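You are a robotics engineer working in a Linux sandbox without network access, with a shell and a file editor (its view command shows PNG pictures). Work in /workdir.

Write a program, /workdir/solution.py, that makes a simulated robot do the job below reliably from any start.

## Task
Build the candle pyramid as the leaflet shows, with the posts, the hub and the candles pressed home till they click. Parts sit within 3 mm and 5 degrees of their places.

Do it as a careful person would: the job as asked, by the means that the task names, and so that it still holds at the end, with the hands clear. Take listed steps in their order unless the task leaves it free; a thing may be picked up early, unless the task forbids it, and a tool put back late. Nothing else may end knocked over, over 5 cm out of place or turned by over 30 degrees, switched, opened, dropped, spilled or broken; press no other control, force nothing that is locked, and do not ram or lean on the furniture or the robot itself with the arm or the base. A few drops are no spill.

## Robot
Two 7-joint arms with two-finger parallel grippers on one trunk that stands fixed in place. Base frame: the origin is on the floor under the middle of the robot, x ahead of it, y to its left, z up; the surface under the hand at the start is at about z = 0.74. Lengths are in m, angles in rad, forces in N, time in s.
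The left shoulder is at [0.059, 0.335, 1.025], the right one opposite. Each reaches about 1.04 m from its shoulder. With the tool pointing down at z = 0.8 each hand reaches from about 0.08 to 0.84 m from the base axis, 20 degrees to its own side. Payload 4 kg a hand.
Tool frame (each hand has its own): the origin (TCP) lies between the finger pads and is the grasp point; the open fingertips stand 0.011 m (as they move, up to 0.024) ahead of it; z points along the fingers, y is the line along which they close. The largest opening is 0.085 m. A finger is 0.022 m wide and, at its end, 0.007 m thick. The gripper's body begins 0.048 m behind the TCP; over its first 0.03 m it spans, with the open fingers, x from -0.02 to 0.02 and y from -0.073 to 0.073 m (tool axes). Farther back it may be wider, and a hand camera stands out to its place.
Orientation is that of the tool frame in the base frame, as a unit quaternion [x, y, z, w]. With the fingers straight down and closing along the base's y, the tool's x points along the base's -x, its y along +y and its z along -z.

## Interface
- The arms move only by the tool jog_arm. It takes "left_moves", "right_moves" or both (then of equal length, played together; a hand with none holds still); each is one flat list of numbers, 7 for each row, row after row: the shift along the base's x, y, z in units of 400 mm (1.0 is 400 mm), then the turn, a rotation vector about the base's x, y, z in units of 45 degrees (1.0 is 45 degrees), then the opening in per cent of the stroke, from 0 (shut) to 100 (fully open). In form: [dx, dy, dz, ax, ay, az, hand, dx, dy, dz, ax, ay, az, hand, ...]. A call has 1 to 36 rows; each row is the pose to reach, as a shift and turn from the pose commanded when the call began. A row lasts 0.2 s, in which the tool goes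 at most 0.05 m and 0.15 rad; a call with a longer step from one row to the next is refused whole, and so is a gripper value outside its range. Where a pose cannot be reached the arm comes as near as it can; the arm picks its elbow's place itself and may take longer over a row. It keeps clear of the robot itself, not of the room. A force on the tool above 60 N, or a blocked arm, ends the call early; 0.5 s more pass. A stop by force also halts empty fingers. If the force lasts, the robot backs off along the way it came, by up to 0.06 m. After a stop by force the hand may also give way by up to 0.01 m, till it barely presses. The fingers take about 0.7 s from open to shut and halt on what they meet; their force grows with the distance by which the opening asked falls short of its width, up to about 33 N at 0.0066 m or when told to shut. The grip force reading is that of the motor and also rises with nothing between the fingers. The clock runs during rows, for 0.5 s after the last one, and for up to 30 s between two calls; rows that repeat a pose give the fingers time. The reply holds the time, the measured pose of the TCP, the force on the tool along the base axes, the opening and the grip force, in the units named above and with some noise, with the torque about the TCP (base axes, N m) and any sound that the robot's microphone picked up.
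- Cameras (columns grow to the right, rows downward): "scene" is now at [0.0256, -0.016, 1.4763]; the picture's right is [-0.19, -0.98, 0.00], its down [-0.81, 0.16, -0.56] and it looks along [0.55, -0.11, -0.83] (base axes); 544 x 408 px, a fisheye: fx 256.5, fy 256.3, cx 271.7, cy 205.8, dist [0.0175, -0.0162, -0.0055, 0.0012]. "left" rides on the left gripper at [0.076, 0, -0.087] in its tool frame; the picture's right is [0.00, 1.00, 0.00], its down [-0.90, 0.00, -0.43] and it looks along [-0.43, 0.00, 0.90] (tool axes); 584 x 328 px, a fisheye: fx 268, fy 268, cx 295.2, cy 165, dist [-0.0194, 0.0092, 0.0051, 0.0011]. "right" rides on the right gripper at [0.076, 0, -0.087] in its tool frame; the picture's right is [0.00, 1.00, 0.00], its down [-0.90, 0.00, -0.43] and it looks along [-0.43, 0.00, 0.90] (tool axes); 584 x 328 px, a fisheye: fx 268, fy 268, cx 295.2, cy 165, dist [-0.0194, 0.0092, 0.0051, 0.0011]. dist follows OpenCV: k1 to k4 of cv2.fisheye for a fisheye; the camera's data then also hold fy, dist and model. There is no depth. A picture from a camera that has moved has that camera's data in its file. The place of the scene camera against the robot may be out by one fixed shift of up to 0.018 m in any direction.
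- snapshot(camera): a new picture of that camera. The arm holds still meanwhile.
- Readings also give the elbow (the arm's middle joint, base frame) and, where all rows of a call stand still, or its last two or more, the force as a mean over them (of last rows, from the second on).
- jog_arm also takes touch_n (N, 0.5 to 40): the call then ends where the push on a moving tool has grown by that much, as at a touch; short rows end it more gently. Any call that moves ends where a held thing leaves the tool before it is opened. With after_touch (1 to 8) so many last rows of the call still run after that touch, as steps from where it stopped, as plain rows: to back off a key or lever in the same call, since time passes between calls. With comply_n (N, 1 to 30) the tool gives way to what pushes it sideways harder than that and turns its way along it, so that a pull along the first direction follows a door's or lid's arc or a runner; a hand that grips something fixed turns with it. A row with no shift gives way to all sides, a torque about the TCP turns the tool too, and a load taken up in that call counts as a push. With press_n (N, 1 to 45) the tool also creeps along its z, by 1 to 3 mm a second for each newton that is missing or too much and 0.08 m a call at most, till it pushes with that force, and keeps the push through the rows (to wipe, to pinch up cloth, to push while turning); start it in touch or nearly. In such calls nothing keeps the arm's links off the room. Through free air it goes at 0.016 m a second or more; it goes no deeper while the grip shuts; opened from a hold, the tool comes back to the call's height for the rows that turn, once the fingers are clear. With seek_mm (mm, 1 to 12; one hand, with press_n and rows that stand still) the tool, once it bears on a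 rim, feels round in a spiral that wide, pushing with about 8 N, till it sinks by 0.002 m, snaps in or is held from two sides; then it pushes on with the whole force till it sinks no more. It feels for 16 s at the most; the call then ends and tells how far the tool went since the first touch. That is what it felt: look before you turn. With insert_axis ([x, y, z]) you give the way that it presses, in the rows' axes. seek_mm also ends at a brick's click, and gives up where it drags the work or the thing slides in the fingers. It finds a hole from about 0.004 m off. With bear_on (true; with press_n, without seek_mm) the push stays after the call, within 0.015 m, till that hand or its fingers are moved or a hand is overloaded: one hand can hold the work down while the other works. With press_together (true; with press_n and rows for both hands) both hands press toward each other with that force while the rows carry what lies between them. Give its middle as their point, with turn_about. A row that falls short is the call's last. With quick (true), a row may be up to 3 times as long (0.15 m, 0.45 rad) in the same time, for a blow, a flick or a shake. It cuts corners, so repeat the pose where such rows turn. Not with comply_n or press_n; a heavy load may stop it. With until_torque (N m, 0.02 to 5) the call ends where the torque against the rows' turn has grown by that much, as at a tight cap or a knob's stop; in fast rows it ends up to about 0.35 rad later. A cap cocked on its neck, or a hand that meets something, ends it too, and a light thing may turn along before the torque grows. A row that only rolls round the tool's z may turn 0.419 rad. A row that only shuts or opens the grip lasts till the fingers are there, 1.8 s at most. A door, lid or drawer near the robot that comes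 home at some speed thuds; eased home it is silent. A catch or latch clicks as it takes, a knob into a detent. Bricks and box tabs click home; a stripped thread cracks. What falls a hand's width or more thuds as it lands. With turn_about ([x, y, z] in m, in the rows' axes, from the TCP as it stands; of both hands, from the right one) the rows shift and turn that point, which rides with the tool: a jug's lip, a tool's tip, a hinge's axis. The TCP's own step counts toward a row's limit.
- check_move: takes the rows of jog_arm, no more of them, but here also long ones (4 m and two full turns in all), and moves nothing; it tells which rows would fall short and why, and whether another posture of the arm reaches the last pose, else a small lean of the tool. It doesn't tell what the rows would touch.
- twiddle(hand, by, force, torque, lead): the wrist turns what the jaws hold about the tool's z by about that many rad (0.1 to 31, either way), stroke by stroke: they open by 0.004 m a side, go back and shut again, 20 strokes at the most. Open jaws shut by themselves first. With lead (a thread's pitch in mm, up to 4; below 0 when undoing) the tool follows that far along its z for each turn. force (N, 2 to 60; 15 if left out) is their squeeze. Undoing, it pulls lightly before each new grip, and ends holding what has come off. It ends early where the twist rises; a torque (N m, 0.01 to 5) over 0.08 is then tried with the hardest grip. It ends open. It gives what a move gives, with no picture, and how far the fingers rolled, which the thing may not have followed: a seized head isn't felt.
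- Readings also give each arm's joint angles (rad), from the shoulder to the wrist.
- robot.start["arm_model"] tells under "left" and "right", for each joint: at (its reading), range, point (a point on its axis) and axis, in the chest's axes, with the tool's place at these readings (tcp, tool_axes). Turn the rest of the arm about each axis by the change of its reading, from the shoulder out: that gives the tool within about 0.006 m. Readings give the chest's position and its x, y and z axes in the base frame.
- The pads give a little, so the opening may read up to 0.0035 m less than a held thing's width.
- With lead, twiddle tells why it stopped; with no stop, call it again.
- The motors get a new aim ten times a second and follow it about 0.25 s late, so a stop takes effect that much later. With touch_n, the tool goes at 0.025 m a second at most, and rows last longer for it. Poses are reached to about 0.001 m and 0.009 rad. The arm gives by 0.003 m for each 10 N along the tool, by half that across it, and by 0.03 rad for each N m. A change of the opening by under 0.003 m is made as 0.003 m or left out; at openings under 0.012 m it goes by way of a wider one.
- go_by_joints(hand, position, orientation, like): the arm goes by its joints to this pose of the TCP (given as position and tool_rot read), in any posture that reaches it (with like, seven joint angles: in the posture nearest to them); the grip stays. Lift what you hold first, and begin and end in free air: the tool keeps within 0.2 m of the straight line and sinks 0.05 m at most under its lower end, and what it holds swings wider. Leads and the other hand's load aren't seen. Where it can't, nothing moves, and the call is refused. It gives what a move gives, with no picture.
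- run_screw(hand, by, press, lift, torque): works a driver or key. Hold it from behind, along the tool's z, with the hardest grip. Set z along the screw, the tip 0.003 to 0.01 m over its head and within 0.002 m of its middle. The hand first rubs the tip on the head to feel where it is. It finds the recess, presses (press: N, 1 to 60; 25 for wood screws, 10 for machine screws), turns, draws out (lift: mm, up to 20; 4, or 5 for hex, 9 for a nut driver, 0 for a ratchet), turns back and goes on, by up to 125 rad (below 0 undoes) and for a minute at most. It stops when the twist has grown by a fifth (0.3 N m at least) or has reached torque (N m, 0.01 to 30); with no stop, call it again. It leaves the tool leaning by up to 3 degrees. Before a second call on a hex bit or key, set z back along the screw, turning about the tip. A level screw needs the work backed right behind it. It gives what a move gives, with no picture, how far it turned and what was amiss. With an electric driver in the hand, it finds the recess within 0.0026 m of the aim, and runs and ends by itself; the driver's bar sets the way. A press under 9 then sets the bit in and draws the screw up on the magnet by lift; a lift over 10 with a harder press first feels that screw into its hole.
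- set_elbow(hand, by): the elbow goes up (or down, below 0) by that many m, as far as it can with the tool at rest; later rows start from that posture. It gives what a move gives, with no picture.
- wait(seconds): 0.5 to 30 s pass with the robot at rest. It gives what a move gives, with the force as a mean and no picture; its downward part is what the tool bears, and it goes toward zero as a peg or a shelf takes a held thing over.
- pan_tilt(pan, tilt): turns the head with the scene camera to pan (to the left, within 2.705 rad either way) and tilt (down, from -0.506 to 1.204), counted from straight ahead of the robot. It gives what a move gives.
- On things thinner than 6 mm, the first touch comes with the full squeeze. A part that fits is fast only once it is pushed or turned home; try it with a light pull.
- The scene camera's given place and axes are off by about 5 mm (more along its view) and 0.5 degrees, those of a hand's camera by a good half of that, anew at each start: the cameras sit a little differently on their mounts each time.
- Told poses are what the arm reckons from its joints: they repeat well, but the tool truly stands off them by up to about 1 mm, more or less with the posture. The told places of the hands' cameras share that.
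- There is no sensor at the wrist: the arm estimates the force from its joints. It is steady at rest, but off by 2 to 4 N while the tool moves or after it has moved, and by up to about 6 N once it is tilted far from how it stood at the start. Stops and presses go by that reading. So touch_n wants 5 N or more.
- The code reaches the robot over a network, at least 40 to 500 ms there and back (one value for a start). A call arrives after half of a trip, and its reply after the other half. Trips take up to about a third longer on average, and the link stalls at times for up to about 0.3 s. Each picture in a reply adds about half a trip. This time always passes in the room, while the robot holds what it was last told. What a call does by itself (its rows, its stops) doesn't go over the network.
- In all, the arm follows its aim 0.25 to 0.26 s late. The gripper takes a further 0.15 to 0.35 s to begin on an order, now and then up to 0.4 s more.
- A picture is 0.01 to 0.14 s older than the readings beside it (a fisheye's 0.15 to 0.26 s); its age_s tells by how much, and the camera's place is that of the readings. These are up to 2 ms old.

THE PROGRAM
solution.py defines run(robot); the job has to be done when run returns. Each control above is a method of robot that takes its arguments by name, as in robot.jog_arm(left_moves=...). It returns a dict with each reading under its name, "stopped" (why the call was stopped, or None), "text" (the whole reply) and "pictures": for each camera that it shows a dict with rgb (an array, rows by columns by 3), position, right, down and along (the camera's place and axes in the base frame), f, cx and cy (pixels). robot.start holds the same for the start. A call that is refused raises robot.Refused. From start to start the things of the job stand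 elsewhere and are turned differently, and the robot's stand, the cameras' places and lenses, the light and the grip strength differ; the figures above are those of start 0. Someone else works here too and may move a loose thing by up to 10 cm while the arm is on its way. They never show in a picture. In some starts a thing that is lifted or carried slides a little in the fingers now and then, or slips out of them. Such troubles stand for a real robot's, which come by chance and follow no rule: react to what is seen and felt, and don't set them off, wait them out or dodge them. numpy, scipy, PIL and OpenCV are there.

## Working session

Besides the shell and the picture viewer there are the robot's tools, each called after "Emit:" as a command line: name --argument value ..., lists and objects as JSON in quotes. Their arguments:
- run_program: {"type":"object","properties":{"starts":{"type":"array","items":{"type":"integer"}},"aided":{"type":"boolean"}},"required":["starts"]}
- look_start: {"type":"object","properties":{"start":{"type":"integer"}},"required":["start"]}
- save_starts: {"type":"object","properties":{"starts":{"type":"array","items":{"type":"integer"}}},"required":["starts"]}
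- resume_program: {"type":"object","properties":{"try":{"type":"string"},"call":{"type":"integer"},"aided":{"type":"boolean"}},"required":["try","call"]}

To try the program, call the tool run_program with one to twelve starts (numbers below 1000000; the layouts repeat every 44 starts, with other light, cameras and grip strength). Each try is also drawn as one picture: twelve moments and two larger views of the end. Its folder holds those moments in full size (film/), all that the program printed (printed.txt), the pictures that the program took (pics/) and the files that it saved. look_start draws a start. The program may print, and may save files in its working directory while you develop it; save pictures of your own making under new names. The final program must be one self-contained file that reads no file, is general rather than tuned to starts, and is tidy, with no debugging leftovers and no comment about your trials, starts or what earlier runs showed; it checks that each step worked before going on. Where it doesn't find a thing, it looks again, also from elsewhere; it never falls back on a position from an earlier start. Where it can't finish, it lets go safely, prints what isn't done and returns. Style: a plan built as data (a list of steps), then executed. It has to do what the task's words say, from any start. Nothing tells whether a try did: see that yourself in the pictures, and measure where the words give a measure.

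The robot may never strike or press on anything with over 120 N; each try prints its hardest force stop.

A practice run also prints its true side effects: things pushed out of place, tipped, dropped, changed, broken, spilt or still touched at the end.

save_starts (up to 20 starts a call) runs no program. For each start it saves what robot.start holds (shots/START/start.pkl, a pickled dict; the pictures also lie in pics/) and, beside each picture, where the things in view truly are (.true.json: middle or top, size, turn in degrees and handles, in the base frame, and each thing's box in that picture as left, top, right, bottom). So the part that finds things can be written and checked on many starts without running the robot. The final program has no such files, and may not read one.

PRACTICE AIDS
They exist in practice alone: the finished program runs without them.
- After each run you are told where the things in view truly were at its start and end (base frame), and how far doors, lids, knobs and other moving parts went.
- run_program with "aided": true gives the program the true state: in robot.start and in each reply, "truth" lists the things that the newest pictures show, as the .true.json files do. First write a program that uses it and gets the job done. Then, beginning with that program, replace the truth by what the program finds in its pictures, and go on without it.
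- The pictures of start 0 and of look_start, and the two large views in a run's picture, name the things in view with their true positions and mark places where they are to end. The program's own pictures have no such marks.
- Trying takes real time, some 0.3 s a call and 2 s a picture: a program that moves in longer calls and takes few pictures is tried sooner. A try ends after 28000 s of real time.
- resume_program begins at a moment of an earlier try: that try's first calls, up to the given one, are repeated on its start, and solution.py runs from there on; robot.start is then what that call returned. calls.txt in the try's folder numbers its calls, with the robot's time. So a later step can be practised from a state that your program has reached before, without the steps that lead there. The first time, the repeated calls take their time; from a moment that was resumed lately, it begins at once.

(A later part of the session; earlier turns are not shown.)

```bash
cd /workdir/dev; cat src/25_parts.py src/26_kinds.py src/27_gripper.py src/29_colours.py src/30_view.py
```

```text
# ---------------------------------------------------------------- the kit

POST_SEATS = [(68, 0), (-68, 0)]
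CUP_SEATS = polar(78, np.array([54, 126, 234, 306]) * DEG)
RING_SEATS = polar(31, np.array([30, 150, 270]) * DEG)
VANE_RADIUS = 28
BASE_TOP = 24
STAGE_TOP = 26
HUB_TOP = 18.2


def base_shape():
    shape = Shape(4).turned([(100, 0), (100, 16.5), (98.3, 20.5), (95.5, 23), (92, BASE_TOP)], BROWN)
    shape.step = 2
    shape.hole(circle(3.9), BASE_TOP)
    for at in POST_SEATS:
        shape.hole(circle(5.1, at), BASE_TOP)
    for at in CUP_SEATS:
        shape.turned([(14.5, BASE_TOP), (14.5, 26.5), (10.6, 26.5), (10.6, 37.5)], BRASS, at, under=False)
        shape.hole(circle(7.3, at), 37.5)
    return shape


def spindle_shape():
    shape = Shape().turned([(1.5, 0), (3.5, 3), (3.5, 20)], BRASS)
    shape.turned([(46.7, 20), (46.7, STAGE_TOP)], PALE)
    shape.turned([(6.5, STAGE_TOP), (6.5, 120), (3.8, 124.5)], PALE, under=False)
    shape.turned([(3.8, 124.5), (3.8, 190.5), (2.8, 191), (2.8, 198.5), (1, 203)], BRASS, under=False)
    for at in RING_SEATS:
        shape.turned([(13.8, STAGE_TOP), (13.8, 32)], PALE, at, under=False).hole(circle(10.7, at), 32, PALE)
    return shape


def snowman_shape():
    shape = Shape().turned([(8.5, 0), (10, 2), (10, 8)], PALE)
    shape.ball(11.5, 17.7, WHITE).ball(9, 34.2, WHITE).ball(7, 47.4, WHITE, 55)
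    shape.turned([(6.6, 41), (6.6, 44)], RED)
    return shape.turned([(8.3, 52.7), (8.3, 54.2), (4.9, 54.2), (4.9, 63)], BLACK)


def tree_shape():
    shape = Shape().turned([(8.5, 0), (10, 2), (10, 8)], PALE)
    tiers = [(12, 8.2), (5.7, 21.2), (10.4, 21.2), (5, 34), (8.2, 34), (4.3, 47), (6.2, 47), (0.5, 60.4)]
    return shape.turned(tiers, GREEN)


def post_shape():
    return Shape().turned([(3.5, 0), (5, 1.5), (5, 13), (10, 13), (10, 29), (6.8, 36), (9.4, 52), (7.2, 126.5),
                           (10, 132.5), (10, 148.2), (4, 148.2), (4, 161), (1.5, 165)], PALE)


def beam_shape():
    shape = Shape(3).prism(rectangle(-85, 85, -13, 13), 0, 12, BROWN)
    for at in POST_SEATS + [(0, 0)]:
        shape.hole(circle(4.6, at), 12)
    return shape


def candle_shape():
    return Shape().turned([(5.3, 0), (6.9, 2), (6.9, 65.3), (1.8, 74)], RED)


def hub_shape():
    shape = Shape().turned([(37.6, 0), (37.6, HUB_TOP)], BROWN)
    shape.turned([(7.6, HUB_TOP), (7.6, 33), (1, 36)], BRASS, under=False)
    mouth = level(rectangle(VANE_RADIUS - 3.6, VANE_RADIUS + 3.6, -3.6, 3.6), 0)
    for k in range(6):
        shape.hole(carry(spin(k * 60 * DEG), mouth)[:, :2], HUB_TOP)
    return shape


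def vane_shape():
    """Its origin is where the peg leaves the root block; the blade points along x."""
    shape = Shape(1.5).prism(rectangle(-5.8, 28, -5.9, 5.9), 0, 11.8, PALE)
    square = rectangle(-3.4, 3.4, -3.4, 3.4)
    shape.prism(square, -11.7, 0, PALE).prism(square, -13.7, -11.7, PALE, foot=square * 0.65)
    half = [(24.7, 9.3), (81.4, 20.5), (84.6, 19.1), (87.4, 16.3), (88.4, 12.8)]
    blade = np.array([(x, -y) for x, y in half] + half[::-1])
    return shape.prism(blade, -1, 1, PALE, frame((0, 0, 5.8), (30.3 * DEG, 0, 0)))


def rack_shape(length, width, height=18):
    return Shape(3).prism(rectangle(-length / 2, length / 2, -width / 2, width / 2), 0, height, PALE)


def leaflet_shape():
    """A folded card; its origin is the middle of its front foot, and it leans back along x."""
    sheet = rectangle(0, 1, -215, 215)
    shape = Shape(6).prism(sheet, 0, 308, WHITE, spin(28 * DEG, 1))
    return shape.prism(sheet, 0, 308, WHITE, frame((289, 0, 0), (0, -28 * DEG, 0)))


# ---------------------------------------------------------------- how things lie

Rest = namedtuple("Rest", "pose yaws")
Kind = namedtuple("Kind", "shape count rests")


def rest(z=0, pitch=0, roll=0, every=360, period=360):
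    """A way to lie on the mat, and the headings to try it in."""
    return Rest(frame(UP * z * MM) @ spin(pitch * DEG, 1) @ spin(roll * DEG, 0), np.arange(0, period, every) * DEG)


KINDS = {
    "leaflet": Kind(leaflet_shape(), 1, [rest(every=5)]),
    "base": Kind(base_shape(), 1, [rest(every=8, period=180)]),
    "long rack": Kind(rack_shape(250, 70, 18), 1, [rest(every=5, period=180)]),
    "rack": Kind(rack_shape(170, 48, 21), 3, [rest(every=6, period=180)]),
    "beam": Kind(beam_shape(), 1, [rest(every=6, period=180)]),
    "hub": Kind(hub_shape(), 1, [rest()]),
    "spindle": Kind(spindle_shape(), 1, [rest(2)]),
    "post": Kind(post_shape(), 2, [rest(5)]),
    "candle": Kind(candle_shape(), 4, [rest(4)]),
    "snowman": Kind(snowman_shape(), 1, [rest()]),
    "tree": Kind(tree_shape(), 2, [rest()]),
    "vane": Kind(vane_shape(), 6, [rest(13, 11, -30, 10), rest(22, 0, 0, 10), rest(6.3, -5.6, -77, 10), rest(12.8, 0, 167, 10),
                                   rest(13.7, -10, -10, 10)]),
}


# ---------------------------------------------------------------- the gripper, in its tool frame

FULL_OPENING = 0.085
TIP_CLOSED = 24 * MM


@lru_cache(maxsize=None)
def finger_shape(opening_mm):
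    """Both fingers and the palm."""
    gap_side = opening_mm / 2
    tip = np.sqrt(57.15 ** 2 - (gap_side - 4.9) ** 2) - 33
    pad = np.array([(0, 0), (0, -38), (14, -38), (14, -9), (7.5, 0)]) + (gap_side, tip)
    links = np.array([(gap_side + 1, tip - 37), (6, -75), (72, -88), (gap_side + 36, tip - 44)])
    across = frame(rotvec=np.ones(3) * 120 * DEG / np.sqrt(3))
    shape = Shape(50)
    for side in (across, spin(np.pi) @ across):
        shape.prism(pad, -11, 11, BLACK, side).prism(links, -19, 19, BLACK, side)
    return shape.prism(np.array([(-22, -48), (-40, -70), (-40, -90), (40, -90), (40, -70), (22, -48)]),
                       -20, 20, BLACK, across)


@lru_cache(maxsize=None)
def wrist_shape():
    """What lies behind the palm: housing, cameras and wrist."""
    octagon = polar(1.08, (np.arange(8) + 0.5) * 45 * DEG)
    shape = Shape(50).prism(octagon * 39, -150, -80, BLACK).prism(octagon * 50, -360, -150, BLACK)
    shape.prism(rectangle(30, 100, -17, 17), -122, -80, BLACK)
    shape.prism(rectangle(-60, -30, -24, 24), -128, -86, BLACK)
    return shape.prism(rectangle(-75, 75, -48, 48), -186, -148, BLACK)


# ---------------------------------------------------------------- colours

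# Each row: colour, weight, then mean and deviation of warmth, greenness and lightness against the mat.
COLOUR_TABLE = np.array([
    (MAT, 2.85, 0.00, 0.00, -0.03, 0.035, 0.021, 0.22),
    (MAT, 0.02, 0.17, -0.01, -0.89, 0.055, 0.048, 0.66),
    (MAT, 0.13, -0.00, 0.05, -1.00, 0.050, 0.034, 0.34),
    (PALE, 0.47, 0.60, -0.13, 0.38, 0.078, 0.022, 0.26),
    (PALE, 0.29, 0.80, -0.10, -0.08, 0.097, 0.025, 0.27),
    (PALE, 0.68, 0.46, -0.15, 0.73, 0.071, 0.020, 0.20),
    (PALE, 0.07, 0.74, -0.05, -0.87, 0.35, 0.045, 0.50),
    (BROWN, 0.06, 1.04, -0.28, -1.34, 0.45, 0.13, 0.51),
    (BROWN, 0.82, 0.90, -0.31, 0.05, 0.13, 0.024, 0.21),
    (BROWN, 0.11, 1.20, -0.29, -0.68, 0.14, 0.036, 0.39),
    (BRASS, 0.12, 1.42, 0.12, -0.29, 0.15, 0.061, 0.34),
    (BRASS, 0.15, 2.01, 0.24, -0.96, 0.26, 0.11, 0.35),
    (BRASS, 0.13, 1.00, 0.02, 0.22, 0.17, 0.053, 0.32),
    (BRASS, 0.10, 1.68, -0.19, -1.54, 0.42, 0.20, 0.41),
    (RED, 0.20, 1.04, -0.35, -0.32, 0.32, 0.16, 0.47),
    (RED, 0.30, 1.81, -0.79, -0.98, 0.25, 0.15, 0.36),
    (GREEN, 0.11, -0.12, 0.52, -1.02, 0.072, 0.065, 0.28),
    (GREEN, 0.03, 0.19, 0.17, -0.58, 0.17, 0.13, 0.50),
    (GREEN, 0.25, -0.07, 0.37, -0.53, 0.051, 0.072, 0.26),
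    (WHITE, 0.06, 0.34, -0.20, -0.10, 0.14, 0.083, 0.30),
    (WHITE, 0.44, 0.19, -0.19, 0.56, 0.041, 0.023, 0.24),
    (BLACK, 0.13, 0.19, -0.19, -2.00, 0.11, 0.050, 0.30),
    (BLACK, 0.41, 0.15, -0.20, -1.14, 0.078, 0.038, 0.34),
    (BLACK, 0.06, 0.42, -0.18, -0.67, 0.36, 0.039, 0.46),
])
TINT_LOW, TINT_STEP, TINT_CELLS = np.array([-1.0, -1.6, -3.0]), np.array([0.04, 0.025, 0.2]), (90, 100, 24)


def tints(rgb):
    """Warmth, greenness and lightness of each pixel, counted from those of the mat."""
    red, green, blue = np.log(rgb + 6).transpose(2, 0, 1)
    tint = np.stack([red - blue, green - (red + blue) / 2, (red + green + blue) / 3], -1)
    some = tint[::4, ::4].reshape(-1, 3)
    mat = some[(np.abs(some - (-0.2, 0.2, 4.6)) < (0.22, 0.09, 0.8)).all(1)]
    return tint - (np.median(mat, 0) if len(mat) > 50 else (-0.2, 0.2, 4.6))


@lru_cache(maxsize=None)
def colour_lookup():
    cells = np.indices(TINT_CELLS).reshape(3, -1).T * TINT_STEP + TINT_LOW
    density = np.zeros((8, len(cells)))
    for colour, weight, *numbers in COLOUR_TABLE:
        mean, deviation = np.reshape(numbers, (2, 3))
        density[int(colour)] += weight / deviation.prod() * (1 + norm((cells - mean) / deviation) ** 2 / 8) ** -5.5
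    return (255 * density / (density.sum(0) + 0.01)).astype(np.uint8)


def colour_chances(rgb):
    """For each colour a picture of how likely the pixels are to have it, from 0 to 255."""
    cells = np.rint((tints(rgb) - TINT_LOW) / TINT_STEP).astype(int)
    return np.take(colour_lookup(), np.ravel_multi_index(cells.transpose(2, 0, 1), TINT_CELLS, mode="clip"), 1)


# ---------------------------------------------------------------- pictures

class View:
    """One picture of a fisheye camera, with the hand that took it."""

    def __init__(self, picture, hand=None, fingers=None):
        axes = np.column_stack([picture["right"], picture["down"], picture["along"]])
        self.told = frame(picture["position"], Rotation.from_matrix(axes).as_rotvec())
        self.hand, self.fingers = hand, fingers
        self.focal = np.array([picture["f"], picture["fy"]])
        self.centre = np.array([picture["cx"], picture["cy"]])
        self.dist = np.array(picture["dist"])
        self.rgb = cv2.GaussianBlur(picture["rgb"].astype(np.float32), (0, 0), 0.6)
        self.size = np.array(self.rgb.shape[1::-1])
        self.colours = colour_chances(self.rgb)

    @property
    def pose(self):
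        return self.told @ self.hand.mount_error

    def project(self, points):
        local = carry(inverse(self.pose), points)
        radius = np.hypot(local[..., 0], local[..., 1]) + 1e-12
        angle = np.minimum(np.arctan2(radius, local[..., 2]), 1.4)
        bent = angle * np.polyval([*self.dist[::-1], 1], angle * angle)
        return local[..., :2] * (bent / radius)[..., None] * self.focal + self.centre

    def covers(self, pixels, margin=3):
        inside = ((pixels > margin) & (pixels < self.size - 1 - margin)).all(-1)
        return inside & (norm((pixels - self.centre) / self.focal) < 1.02)

    def silhouette(self, body):
        """The pixels that a body takes up, with a small margin."""
        flat = (np.indices(self.size[::-1] // 2)[::-1].transpose(1, 2, 0) * 2 + 0.5 - self.centre) / self.focal
        angles = np.linspace(0, 1.4, 50)
        angle = np.interp(norm(flat), angles * np.polyval([*self.dist[::-1], 1], angles ** 2), angles)
        camera = inverse(body.pose) @ self.pose
        far = carry(camera, 2 * np.dstack([unit(flat) * np.sin(angle)[..., None], np.cos(angle)]))
        mask = body.shape.may_hide(far, camera[:3, 3])
        mask[mask] = body.shape.hides(far[mask], camera[:3, 3])
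        return cv2.dilate(mask.repeat(2, 0).repeat(2, 1).astype(np.uint8), np.ones((3, 3))) > 0

    @staticmethod
    def sample(image, pixels):
        grid = pixels.astype(np.float32).reshape(-1, pixels.shape[-2], 2)
        values = cv2.remap(image, grid, None, cv2.INTER_LINEAR, borderMode=cv2.BORDER_REPLICATE)
        return values.reshape(pixels.shape[:-1] + image.shape[2:])

    def chance(self, colour, pixels):
        return self.sample(self.colours[colour], pixels) / np.float32(255)
```

```bash
cd /workdir/dev; cat src/40_fit.py src/50_hand.py src/60_room.py
```

```text
# ---------------------------------------------------------------- fitting outlines to pictures

class Body:
    """A thing with a shape and a pose; it may ride on a hand or on another body."""

    def __init__(self, name, shape, pose):
        self.name, self.shape = name, shape
        self.carrier, self.local = None, pose
        self.support = 0.0      # the share of its outline that the last fit found
        self.contrast = 0.0     # how well that outline parts its colour from other colours
        self.seen = 0           # how many points of its outline were in sight
        self.spread = None      # the last fit's covariance, about its origin, in base axes

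    @property
    def pose(self):
        return self.local if self.carrier is None else self.carrier.pose @ self.local

    @pose.setter
    def pose(self, pose):
        self.local = pose if self.carrier is None else inverse(self.carrier.pose) @ pose

    def ride_on(self, carrier):
        pose, self.carrier = self.pose, carrier
        self.pose = pose

    @property
    def middle(self):
        return carry(self.pose, self.shape.middle)

    def points(self):
        return carry(self.pose, self.shape.skin)


def visible_outline(body, view, others):
    """The outline of a body as far as a view shows it."""
    eye = view.pose[:3, 3]
    rows = body.shape.outline(carry(inverse(body.pose), eye))
    rotation = body.pose[:3, :3].T
    points, tangents, outs = carry(body.pose, rows[:, :3]), rows[:, 3:6] @ rotation, rows[:, 6:9] @ rotation
    pixels = view.project(points)
    probes = points + rows[:, 11:14] @ rotation * 0.4 * MM
    keep = view.covers(pixels) & (norm(np.cross(tangents, unit(eye - points))) > 0.3)
    for other in [body, view.fingers] + [b for b in others if b is not body]:
        back = inverse(other.pose)
        targets, source = carry(back, probes[keep]), carry(back, eye)
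        if other.shape.may_hide(targets, source).any():
            keep[keep] = ~other.shape.hides(targets, source)
    points, pixels = points[keep], pixels[keep]
    along = view.project(points + tangents[keep] * 0.1 * MM) - pixels
    normals = unit(along[:, ::-1] * (1, -1))
    outward = view.project(points + outs[keep] * 0.1 * MM) - pixels
    normals *= np.where((outward * normals).sum(1) < 0, -1, 1)[:, None]
    return points, pixels, normals, rows[keep, 9].astype(int), rows[keep, 10] > 0


def edge_candidates(view, pixels, normals, colours, boundary, reach):
    """For each outline point the three likeliest edges along its normal: offsets, merits, colour steps."""
    offsets = np.arange(-reach - 2.5, reach + 2.6, 0.5)
    lines = pixels[:, None] + normals[:, None] * offsets[:, None]
    side = normals[:, None, ::-1] * (0.8, -0.8)
    rgb = (view.sample(view.rgb, lines + side) + view.sample(view.rgb, lines - side)) / 2
    step = norm(rgb[:, 6:-2] - rgb[:, 2:-6])
    light = rgb.sum(2)
    own = (1.5 - 1.7 * light / (light.max(1, keepdims=True) + 1)).clip(0, 1)
    for colour in np.unique(colours[colours != HOLE]):
        own[colours == colour] = view.chance(colour, lines[colours == colour])
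    inner, outer = own[:, :-8], own[:, 8:]
    match = np.where(boundary[:, None], inner * (1 - 0.7 * outer), 0.3 * inner * outer)
    merit = step / (step + 25) * (0.12 + 0.88 * match)
    left, middle, right = step[:, :-2], step[:, 1:-1], step[:, 2:]
    merit = np.where((middle > left) & (middle >= right) & (middle > 7), merit[:, 1:-1], 0)
    exact = offsets[5:-5] + 0.25 * (left - right) / np.minimum(left - 2 * middle + right, -1e-6)
    best = np.argsort(-merit, 1)[:, :3]
    return [np.take_along_axis(a, best, 1) for a in (exact, merit, (inner - outer)[:, 1:-1])]


def pixel_rates(view, points, pixels, normals):
    """How far outline points move along their normals in the picture as they move in space."""
    moved = view.project(points[:, None] + np.eye(3) * 0.1 * MM) - pixels[:, None]
    return (moved * normals[:, None]).sum(2) / (0.1 * MM)


def motion_rates(rates, points, about):
    """The same for a shift and a turn in the frame about."""
    axes = about[:3, :3]
    return np.hstack([rates @ axes, np.cross(points - about[:3, 3], rates) @ axes])


def fit(freedoms, views, others=(), reaches=(8, 4, 2), mount=None):
    """Moves bodies till their outlines lie on the pictures' edges.

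    freedoms maps each body to (a frame, six standard deviations of its shift
    and turn in that frame).  With mount (six deviations) the camera's place
    on the hand is fitted as well.
    """
    bodies = list(freedoms)
    scene = bodies + [b for b in others if b not in freedoms]
    starts = [b.pose for b in bodies]
    hand = views[0].hand
    mount_start = hand.mount_error
    scale = np.concatenate([freedoms[b][1] for b in bodies] + ([] if mount is None else [mount]))
    state = np.zeros(len(scale))
    for reach in reaches:
        blocks = []
        for i, body in enumerate(bodies):
            for view in views:
                points, pixels, normals, colours, boundary = visible_outline(body, view, scene)
                if len(points) < 3:
                    continue
                rates = pixel_rates(view, points, pixels, normals)
                rows = np.zeros((len(points), len(scale)))
                rows[:, 6 * i:6 * i + 6] = motion_rates(rates, points, freedoms[body][0])
                if mount is not None:
                    rows[:, -6:] = -motion_rates(rates, points, view.pose)
                found = edge_candidates(view, pixels, normals, colours, boundary, reach)
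                blocks.append((rows * scale, *found, boundary, np.full(len(points), i)))
        if not blocks:
            for body in bodies:
                body.support = body.contrast = body.seen = 0
            return
        rows, offsets, merits, steps, boundary, owner = (np.concatenate(c) for c in zip(*blocks))
        change = np.zeros(len(scale))
        for width in np.geomspace(max(reach / 2, 0.7), max(reach / 6, 0.5), 6):
            misses = offsets - (rows @ change)[:, None]
            likely = merits * np.exp(-0.5 * (misses / width) ** 2)
            total = likely.sum(1) + 1e-9
            weights = total / (total + 0.15) / max(width, 1.0) ** 2
            normal = rows.T @ (rows * weights[:, None]) + np.eye(len(scale))
            pull = rows.T @ (weights * (likely * misses).sum(1) / total) - state - change
            change += np.linalg.solve(normal, pull)
        state += change
        for i, body in enumerate(bodies):
            about, move = freedoms[body][0], (state * scale)[6 * i:6 * i + 6]
            body.pose = about @ frame(move[:3], move[3:]) @ inverse(about) @ starts[i]
        if mount is not None:
            hand.mount_error = mount_start @ frame((state * scale)[-6:-3], (state * scale)[-3:])
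    near = np.exp(-0.5 * ((offsets - (rows @ change)[:, None]) / 0.8) ** 2) * (merits > 0)
    covariance = np.linalg.inv(normal) * np.outer(scale, scale)
    for i, body in enumerate(bodies):
        mine = (owner == i) & boundary
        body.seen = int(mine.sum())
        body.support = near.max(1)[mine].sum() / max(body.seen, 1)
        body.contrast = (near * steps.clip(0)).max(1)[mine].sum() / max(body.seen, 1)
        body.spread = covariance[6 * i:6 * i + 6, 6 * i:6 * i + 6]


def resting(body, shift=5 * MM, turn=5 * DEG, rise=1 * MM, tilt=0.2 * DEG):
    """The freedom of a thing that stands on something level."""
    return frame(body.pose[:3, 3]), np.array([shift, shift, rise, tilt, tilt, turn])


# ---------------------------------------------------------------- arms

UPPER_ARM, FOREARM, WRIST_TO_TCP, FULL_REACH = 0.42, 0.314, 0.3095, 0.715
CAMERA_IN_TOOL = frame((0.075, 0, -0.086), (-0.349, -0.349, 1.542))


def line(start, end, step=0.04, turn_step=0.12, winding=0):
    """Poses from start to end; the tool's heading makes so many extra full turns on the way."""
    def split(pose):
        tilt = np.cross(-UP, pose[:3, 2])
        tilt = unit(tilt) * np.arctan2(norm(tilt), -pose[2, 2])
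        return tilt, heading(frame(rotvec=-tilt) @ pose @ spin(np.pi, 1))
    (tilt0, yaw0), (tilt1, yaw1) = split(start), split(end)
    shift, yaw = end[:3, 3] - start[:3, 3], wrap(yaw1 - yaw0) + 2 * np.pi * winding
    count = int(np.ceil(max(norm(shift) / step, (abs(yaw) + norm(tilt1 - tilt0)) / turn_step, 1)))
    return [frame(start[:3, 3] + shift * t, tilt0 + (tilt1 - tilt0) * t) @ tool_down(yaw0 + yaw * t)
            for t in np.arange(1, count + 1) / count]


class Hand:
    """One arm with its gripper and its camera."""

    def __init__(self, robot, side):
        self.robot, self.side = robot, side
        self.sign = 1 if side == "left" else -1
        self.shoulder = np.add(robot.start["chest position"], (0.059, 0.335 * self.sign, 0))
        self.home = placed(tool_down(self.sign * 60 * DEG), (0.36, self.sign * 0.56, 1.1))
        self.mount_error = np.eye(4)
        self.grip = FULL_OPENING
        self.load = None
        self.read(robot.start)

    def read(self, reply):
        def mine(name):
            return np.array(reply[f"{self.side}_{name}"])
        self.pose = frame(mine("position"), Rotation.from_quat(mine("tool_rot")).as_rotvec())
        self.opening, self.force = float(mine("opening")), mine("ft_force")
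        self.joints, self.elbow = mine("joint angles"), mine("elbow")
        return reply

    def rows(self, poses):
        return [float(number) for pose in poses
                for number in (*(pose[:3, 3] - self.pose[:3, 3]) / 0.4, *turn_between(self.pose, pose) / (45 * DEG),
                               np.clip(100 * self.grip / FULL_OPENING, 0, 100))]

    def play(self, poses, **options):
        reply = self.read(self.robot.jog_arm(**{f"{self.side}_moves": self.rows(poses)}, **options))
        dev_move(self, poses, options, reply)  #DEV
        return reply

    def follow(self, poses, **options):
        """Goes through the poses and comes to rest at the last."""
        poses = list(poses) + [poses[-1]] * 2
        while poses:
            some, poses = poses[:24], poses[24:]
            stopped = self.play(some, **options)["stopped"]
            distance, angle = gap(self.pose, some[-1])
            if stopped or distance > 6 * MM or angle > 2.5 * DEG:
                raise Trouble(f"the {self.side} hand did not get there ({stopped or 'out of reach'})")

    def glide(self, pose, step=0.02, **options):
        self.follow(line(self.pose, pose, step), **options)

        self.grip = opening
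        self.play([self.pose] * 2)

    def straighten(self):
        """Rises and goes home, into the posture that the reach is reckoned for."""
        self.glide(placed(self.pose, (*self.pose[:2, 3], 1.13)))
        like = [-0.64, 0.2, 0, 1.4, 0, 1.5, self.sign * (np.pi - self.posture(self.home)[3])]
        self.read(self.robot.go_by_joints(
            hand=self.side, position=shifted(self.home, UP * 0.03)[:3, 3].tolist(), like=like,
            orientation=Rotation.from_matrix(self.home[:3, :3]).as_quat().tolist()))
        note("straight", self.joints, like, show(self.pose), self.elbow - self.posture(self.pose)[1])  #DEV

    def raise_elbow(self):
        sag = self.posture(self.pose)[1][2] - self.elbow[2]
        if sag > 0.02:
            self.read(self.robot.set_elbow(hand=self.side, by=float(sag)))
            note("elbow", sag, self.posture(self.pose)[1][2] - self.elbow[2])  #DEV

    def look(self):
        reply = self.robot.snapshot(camera=self.side)
        DEV["truth"] = reply.get("truth")  #DEV
        picture = reply["pictures"][self.side]
        view = View(picture, self, Body("fingers", finger_shape(round(self.opening / MM)), self.pose))
        dev_view(view, picture)  #DEV
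        return view

    def posture(self, pose):
        """With the elbow up: the arm's stretch, the elbow, the wrist's bend and its roll (0 to a full turn)."""
        wrist = carry(pose, (0, 0, -WRIST_TO_TCP))
        stretch, way = norm(wrist - self.shoulder), unit(wrist - self.shoulder)
        cosine = np.clip((UPPER_ARM ** 2 + stretch ** 2 - FOREARM ** 2) / (2 * UPPER_ARM * stretch), -1, 1)
        elbow = self.shoulder + UPPER_ARM * (cosine * way + np.sqrt(1 - cosine ** 2) * unit(UP - way * way[2]))
        x, y, z = unit(wrist - elbow) @ pose[:3, :3]
        return stretch, elbow, np.arccos(z), np.arctan2(-y, -x) % (2 * np.pi)

    def strain(self, pose):
        """How near a pose is to the arm's limits; 1 or more is out of reach."""
        stretch, _, bend, roll = self.posture(pose)
        ahead = carry(pose, (0, 0, -WRIST_TO_TCP))[0] - self.shoulder[0]
        margins = ((FULL_REACH - stretch) / 0.08, (stretch - 0.31) / 0.06, (ahead - 0.05) / 0.1,
                   (1.98 - bend) / 0.25, (bend - 0.3) / 0.3, (min(roll, 2 * np.pi - roll) - 0.4) / 0.5)
        return max(1 - min(margins), 0)

    def reaches(self, pose):
        stretch, _, bend, _ = self.posture(pose)
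        return 0.29 < stretch < FULL_REACH + 8 * MM and 0.22 < bend < 2.02

    def can_follow(self, poses):
        """Whether the arm reaches the poses without winding its wrist to the stop."""
        true_roll = np.pi - self.sign * self.joints[6]
        rolls = np.unwrap([true_roll] + [self.posture(pose)[3] for pose in [self.pose] + poses])[1:]
        wound = np.abs(rolls - np.pi)
        return wound.max() < max(np.pi - 0.3, wound[0] + 0.05) and wound[-1] < np.pi and all(map(self.reaches, poses))


# ---------------------------------------------------------------- keeping clear

def distance_outside(blocks, points):
    return min((points @ planes[:, :3].T - planes[:, 3]).max(1).min(initial=0.05) for planes in blocks)


class Room:
    """The things that a hand has to keep clear of."""

    def __init__(self, bodies, floor):
        self.points = np.vstack([body.points() for body in bodies])
        self.tree = cKDTree(self.points)
        self.floor = floor

    def clearance(self, pose, opening):
        """The room left at the finger pads, at the rest of the hand, and above the table."""
        fingers, wrist = finger_shape(round(opening / MM)), wrist_shape()
        local = carry(inverse(pose), self.points)
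        near = local[(np.abs(local - (0.01, 0, -0.17)) < (0.125, 0.115, 0.23)).all(1)]
        return (distance_outside(fingers.blocks[0:4:2], near),
                distance_outside(fingers.blocks[1:4:2] + fingers.blocks[4:] + wrist.blocks, near),
                carry(pose, np.vstack([fingers.corners, wrist.corners]))[:, 2].min() - self.floor)

    def crowding(self, pose, opening):
        """A cost for how tightly the hand stands at its work."""
        pads, rest, table = self.clearance(pose, opening)
        if pads < 1 * MM or rest < 4 * MM or table < 0.5 * MM:
            return np.inf
        return 2 * max(1 - pads / (6 * MM), 0) ** 2 + 3 * max(1 - rest / (25 * MM), 0) ** 2

    def leeway(self, hand, pose):
        """The least room left around a hand and its load."""
        least = min(self.clearance(pose, hand.grip if hand.load is None else hand.opening))
        if hand.load is None:
            return least
        points = carry(pose @ hand.load.local, hand.load.shape.skin[::2])
        nearest = self.tree.query(points, distance_upper_bound=0.05)[0].min() - 2 * MM
        return min(least, nearest, points[:, 2].min() - self.floor)

    def route(self, hand, goal):
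        """Poses that take a hand to a goal, over and around what stands in the way."""
        start = hand.pose
        ends = [(end, self.leeway(hand, end) - 2 * MM) for end in (start, goal)]

        def is_clear(poses):
            for pose in poses[2::3] + poses[1::3] + poses[::3]:
                allowed = [room + 0.1 * norm(pose[:2, 3] - end[:2, 3]) + 0.005 * gap(pose, end)[1] for end, room in ends]
                if self.leeway(hand, pose) < min(0.022, *allowed):
                    return False
            return True

        def exits(end):
            inward, tilt = unit((hand.shoulder - end[:3, 3]) * (1, 1, 0)), np.cross(-UP, end[:3, 2])
            sideways = [0 * UP, -unit(end[:3, 2] * (1, 1, 0)) * 0.06, inward * 0.07, inward * 0.17]
            poses = [frame(end[:3, 3] + aside + UP * rise, -tilt * upright) @ placed(end, 0 * UP)
                     for rise in (0, 0.04, 0.09, 0.15, 0.22, 0.3) for aside in sideways for upright in (0, 0.7)]
            return [pose for pose in poses if hand.reaches(pose) or gap(pose, end)[0] < MM]

        ups, overs = exits(start), exits(goal)
        can_leave = lru_cache(None)(lambda i: is_clear(line(start, ups[i], 0.012)))
        can_enter = lru_cache(None)(lambda j: is_clear(line(overs[j], goal, 0.012)))
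        lengths = [(norm(np.diff([p[:3, 3] for p in (start, up, over, goal)], axis=0)) @ (1, 1.3, 1), i, j)
                   for i, up in enumerate(ups) for j, over in enumerate(overs)]
        for _, i, j in sorted(lengths):
            if can_leave(i) and can_enter(j):
                up, over = ups[i], overs[j]
                for winding in (0, 1, -1):
                    way = line(start, up, 0.03) + [up] + line(up, over, winding=winding) + [over] + line(over, goal, 0.03)
                    if hand.can_follow(way):
                        if is_clear(line(up, over, 0.02, 0.1, winding)):
                            return way
                        break
        raise Trouble(f"there is no free way for the {hand.side} hand")
```

```bash
cd /workdir/dev; cat src/65_find.py src/70_scene.py t27.py t26.py
```

```text
# ---------------------------------------------------------------- finding things

CELL = 4 * MM
MAT_AREA = np.array([(0.16, -0.70), (1.10, 0.70)])


@lru_cache(maxsize=None)
def samples(shape):
    """Some points a little inside a shape, and their colours."""
    tones = np.unique(shape.tones)
    chosen = np.concatenate([mine[np.linspace(0, len(mine) - 1, 72 // len(tones)).astype(int)]
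                             for mine in (np.flatnonzero(shape.tones == tone) for tone in tones)])
    near = cKDTree(shape.skin).query_ball_point(shape.skin[chosen], 0.014)
    return np.array([shape.skin[some].mean(0) for some in near]), shape.tones[chosen]


class Floorplan:
    """What the views show at each place and height over the mat, apart from the things known."""

    def __init__(self, views, known=(), area=MAT_AREA):
        self.views, self.corner = views, area[0]
        self.blocks = np.ceil((area[1] - area[0]) / CELL / 4).astype(int)
        self.clear = [~view.silhouette(view.fingers) & view.covers(np.indices(view.size).T) for view in views]
        self.taken = [np.zeros(view.colours.shape, bool) for view in views]
        self.layers = {}
        self.bare = self.layer(MAT, 0)[..., 0] > 0.5
        for body in known:
            self.explain(body)

    def explain(self, body):
        colours = range(8) if body.name == "leaflet" else np.unique(body.shape.tones)
        for view, taken in zip(self.views, self.taken):
            taken[colours] |= view.silhouette(body)
        self.layers = {}

    def place(self, cells):
        return self.corner + np.multiply(cells, CELL)

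    def layer(self, colour, height):
        """For each cell, the shares of the views that speak for and against the colour being there."""
        if (colour, height) not in self.layers:
            coarse = self.place(np.indices(self.blocks).transpose(1, 2, 0) * 4 + 1.5)
            points = np.dstack([coarse, np.full(self.blocks, TABLE_Z + height)])
            sums = 0
            for view, clear, taken in zip(self.views, self.clear, self.taken):
                chance, free = view.colours[colour], clear & ~taken[colour]
                picture = np.dstack([chance * free, ~chance * free, clear * np.uint8(255)])
                nearness = (0.3 / norm(points - UP * height - view.pose[:3, 3])) ** 2
                grid = cv2.resize(np.dstack([view.project(points), nearness]).astype(np.float32), None, fx=4, fy=4)
                sums = sums + cv2.remap(picture, grid[..., 0], grid[..., 1], cv2.INTER_LINEAR) * grid[..., 2:]
            self.layers[colour, height] = sums[..., :2] / (sums[..., 2:] + 30)
        return self.layers[colour, height]

    def table(self):
        """The corners of the mat."""
        bare = cv2.morphologyEx(self.bare.astype(np.uint8), cv2.MORPH_OPEN, np.ones((7, 7)))
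        return self.place(cv2.convexHull(np.argwhere(bare))[:, 0])

    def scores(self, shape, pose):
        """How well a shape in this attitude matches at each cell: its colours inside, others around."""
        points, tones = samples(shape)
        points = carry(pose, points)
        ways = polar(1.0, np.arange(16) * 22.5 * DEG)
        to_edge = (carry(pose, shape.skin)[:, :2] @ ways.T).max(0) - points[:, :2] @ ways.T + 6 * MM
        around = points[:, :2] + ways[to_edge.argmin(1)] * to_edge.min(1)[:, None]
        total = np.zeros(self.blocks * 4, np.float32)
        for point, outside, colour in zip(points, around, tones):
            spacing = 8 * MM if point[2] < 0.045 else 20 * MM
            layer = self.layer(colour, round(point[2] / spacing) * spacing)
            for place, (plus, minus) in ((point[:2], (1, 0.3)), (outside, (-1, 0))):
                here, there = zip(*[(slice(max(-k, 0), max(n - max(k, 0), 0)), slice(max(k, 0), max(n + min(k, 0), 0)))
                                    for k, n in zip(np.rint(place / CELL).astype(int), total.shape)])
                total[here] += plus * layer[there][..., 0] - minus * layer[there][..., 1]
        return total / len(points)

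    def guesses(self, kind, table):
        """Poses in which a kind of thing may lie on the table, the likeliest first."""
        found = []
        for rest in kind.rests:
            for yaw in rest.yaws:
                pose = spin(yaw) @ rest.pose
                scores = self.scores(kind.shape, pose)
                peaks = np.argwhere((scores >= cv2.dilate(scores, np.ones((7, 7)))) & (scores > 0.01))
                found += [(scores[i, j], rest, shifted(pose, (*self.place((i, j)), TABLE_Z))) for i, j in peaks]
        found = [guess for guess in found if inset(table, carry(guess[2], kind.shape.middle)) > 0]
        return sorted(found, key=lambda guess: -guess[0])


def best_views(body, views, count=5):
    """The views that show a body whole and from near by."""
    points = carry(body.pose, samples(body.shape)[0][::4])

    def worth(view):
        eye, back = view.pose[:3, 3], inverse(view.fingers.pose)
        shown = view.covers(view.project(points)) & ~view.fingers.shape.hides(carry(back, points), carry(back, eye))
        return shown.mean() ** 2 / norm(body.middle - eye)
    ranked = sorted(((worth(view), i) for i, view in enumerate(views)), reverse=True)
    return [views[i] for value, i in ranked[:count] if value > 0.25 * ranked[0][0]]


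def overlap(one, other):
    """The share of a body's surface that lies in or at another."""
    return (cKDTree(other.points()).query(one.points())[0] < 6 * MM).mean()


def inset(polygon, point):
    """How far inside a polygon a point lies."""
    return cv2.pointPolygonTest(polygon.astype(np.float32), (float(point[0]), float(point[1])), True)


# ---------------------------------------------------------------- the workplace

OVER_ALL = 1.07     # at this height the hands pass over everything
# Where the left hand stands for the first pictures: x, y, yaw, pitch.  The right hand mirrors it.
SURVEY = [(0.40, 0.40, 35, 10), (0.58, 0.22, 30, 20), (0.56, 0.05, 90, 5), (0.56, 0.33, 90, 0),
          (0.60, 0.30, 180, -5), (0.42, 0.20, 180, 0), (0.56, 0.44, 270, 0), (0.56, 0.12, 270, 0)]


def aimed_at(point, yaw, pitch, distance):
    """The tool pose whose camera looks at a point."""
    tool = tool_down(yaw, pitch)
    camera = tool @ CAMERA_IN_TOOL
    return placed(tool, point - camera[:3, 2] * distance - camera[:3, 3])


class Scene:
    """The two hands, and all that is known about the things on the mat."""

    def __init__(self, robot):
        self.robot = robot
        self.hands = [Hand(robot, "left"), Hand(robot, "right")]
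        self.bodies = []
        self.floor = OVER_ALL - 0.05
        DEV["scene"] = self  #DEV

    def named(self, name):
        return [body for body in self.bodies if body.name == name]

    def other(self, hand):
        return self.hands[hand is self.hands[0]]

    def room(self, hand):
        arm = Body("arm", wrist_shape(), self.other(hand).pose)
        return Room([body for body in self.bodies if body is not hand.load] + [arm], self.floor)

    def travel(self, hand, pose):
        hand.follow(self.room(hand).route(hand, pose))

    def park(self, hand):
        if gap(hand.pose, hand.home)[0] > 0.01:
            self.travel(hand, hand.home)

    def use(self, hand):
        """Clears the table's airspace for one hand."""
        self.park(self.other(hand))
        hand.raise_elbow()

    def survey(self):
        """Pictures of the whole mat from high above."""
        views = []
        for hand in self.hands:
            self.use(hand)
            for x, y, yaw, pitch in SURVEY:
                self.travel(hand, placed(tool_down(hand.sign * yaw * DEG, pitch * DEG), (x, hand.sign * y, OVER_ALL)))
                views.append(hand.look())
        return views


from logs import *
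from data0 import start_truth, KIND
M=pickle.load(open('mounts13.pkl','rb'))
def free(b,name):
    if name=='vane': return frame(b.middle),np.array([6*MM,6*MM,3*MM,6*DEG,6*DEG,8*DEG])
    if name=='leaflet': return resting(b,30*MM,15*DEG,.1*MM)
    return frame(b.middle),np.array([5*MM,5*MM,2*MM if name in('spindle','post','candle') else .3*MM,.2*DEG,.2*DEG,8*DEG])
for n in map(int,sys.argv[1:]):
  L=load(f'/workdir/runs/013_start{n}'); hs={k:H(m) for k,m in M[n].items()}
  V=[view_of(p,hs[p['hand']]) for p in L[:16]]; T=start_truth(n); t0=time.time()
  fp=Floorplan(V,[]); tb=fp.table(); known=[]
  for name,k in KINDS.items():
    G=fp.guesses(k,tb); out=[]
    for sc,rs,P in G:
        c=carry(P,k.shape.middle)
        if sc<0.3*G[0][0]: break
        if all(norm(c-o[2])>max(0.012,k.shape.radius*.2) or (rs is not o[3]) or gap(P,o[1])[1]>25*DEG for o in out): out.append((sc,P,c,rs))
        if len(out)>=(k.count+6 if name!='vane' else 60): break
    C=[]
    for sc,P,c,rs in out:
        b=Body(name,k.shape,P); W=best_views(b,V)
        if not W: continue
        fit({b:free(b,name)},W,known,reaches=(20,12,6,3) if name=='leaflet' else (5,3,2)); b.sc=sc; b.ri=[r is rs for r in k.rests].index(True); C.append(b)
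    A=[]
    for b in sorted(C,key=lambda b:-b.contrast):
        if all(overlap(b,a)<0.3 for a in A): A.append(b)
    tt=[t for t in T if KIND.get(t['name'])==name]
    def e(b):
        if not tt: return f"{(b.pose[:2,3]*1000).round()}{heading(b.pose)/DEG:.0f}"
        t=min(tt,key=lambda t:norm(t['centre']-b.middle)); r=f"{norm(t['centre']-b.middle)*1000:.0f}"
        return r+(f"/{wrap(heading(b.pose)/DEG-t['yaw'],360):.0f}/{lean(b.pose)/DEG-t['tilt']:.0f}r{b.ri}" if name=='vane' else '')
    print(' ',name,' '.join(f"{'|' if i==k.count else ''}({b.sc:.2f} {b.support:.2f} {b.contrast:.2f} {e(b)})" for i,b in enumerate(A[:k.count+(2 if name=='vane' else 1)])),end='')
    for b in A[:k.count]: fp.explain(b); known.append(b)
  print('\n==',n,f'{time.time()-t0:.0f}s')
from logs import *
from data0 import start_truth, KIND
def calib(n,verbose=True):
    L=load(f'/workdir/runs/013_start{n}'); hs={'left':H(np.eye(4)),'right':H(np.eye(4))}
    V=[view_of(p,hs[p['hand']]) for p in L]; fp=Floorplan(V[:16],[]); k=KINDS['base']
    base=Body('base',k.shape,fp.guesses(k)[0][2]); t=[t for t in start_truth(n) if t['name']=='pyramid base'][0]
    for sel,reaches in ((V[:16],(10,6,3,2)),(V[:16]+V[-8:],(4,2,2))):
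        for h in hs.values():
            fit({base:resting(base,rise=.01*MM,tilt=.01*DEG)},[v for v in sel if v.hand is h],reaches=reaches,mount=np.array([3*MM]*3+[.3*DEG]*3))
            if verbose: print(n,diff(np.eye(4),h.mount_error),f'{base.support:.2f}',(base.pose[:2,3]-t['centre'][:2])*1000,round(wrap(heading(base.pose)/DEG-t['yaw'],180),1),end=' | ')
        if verbose: print()
    return L,V,hs,base
if __name__=='__main__':
    M={}
    for n in (0,1,3,4,5,11,14,15,16,17,18,19):
        L,V,hs,base=calib(n); M[n]={k:h.mount_error for k,h in hs.items()}
    pickle.dump(M,open('mounts13.pkl','wb'))
```

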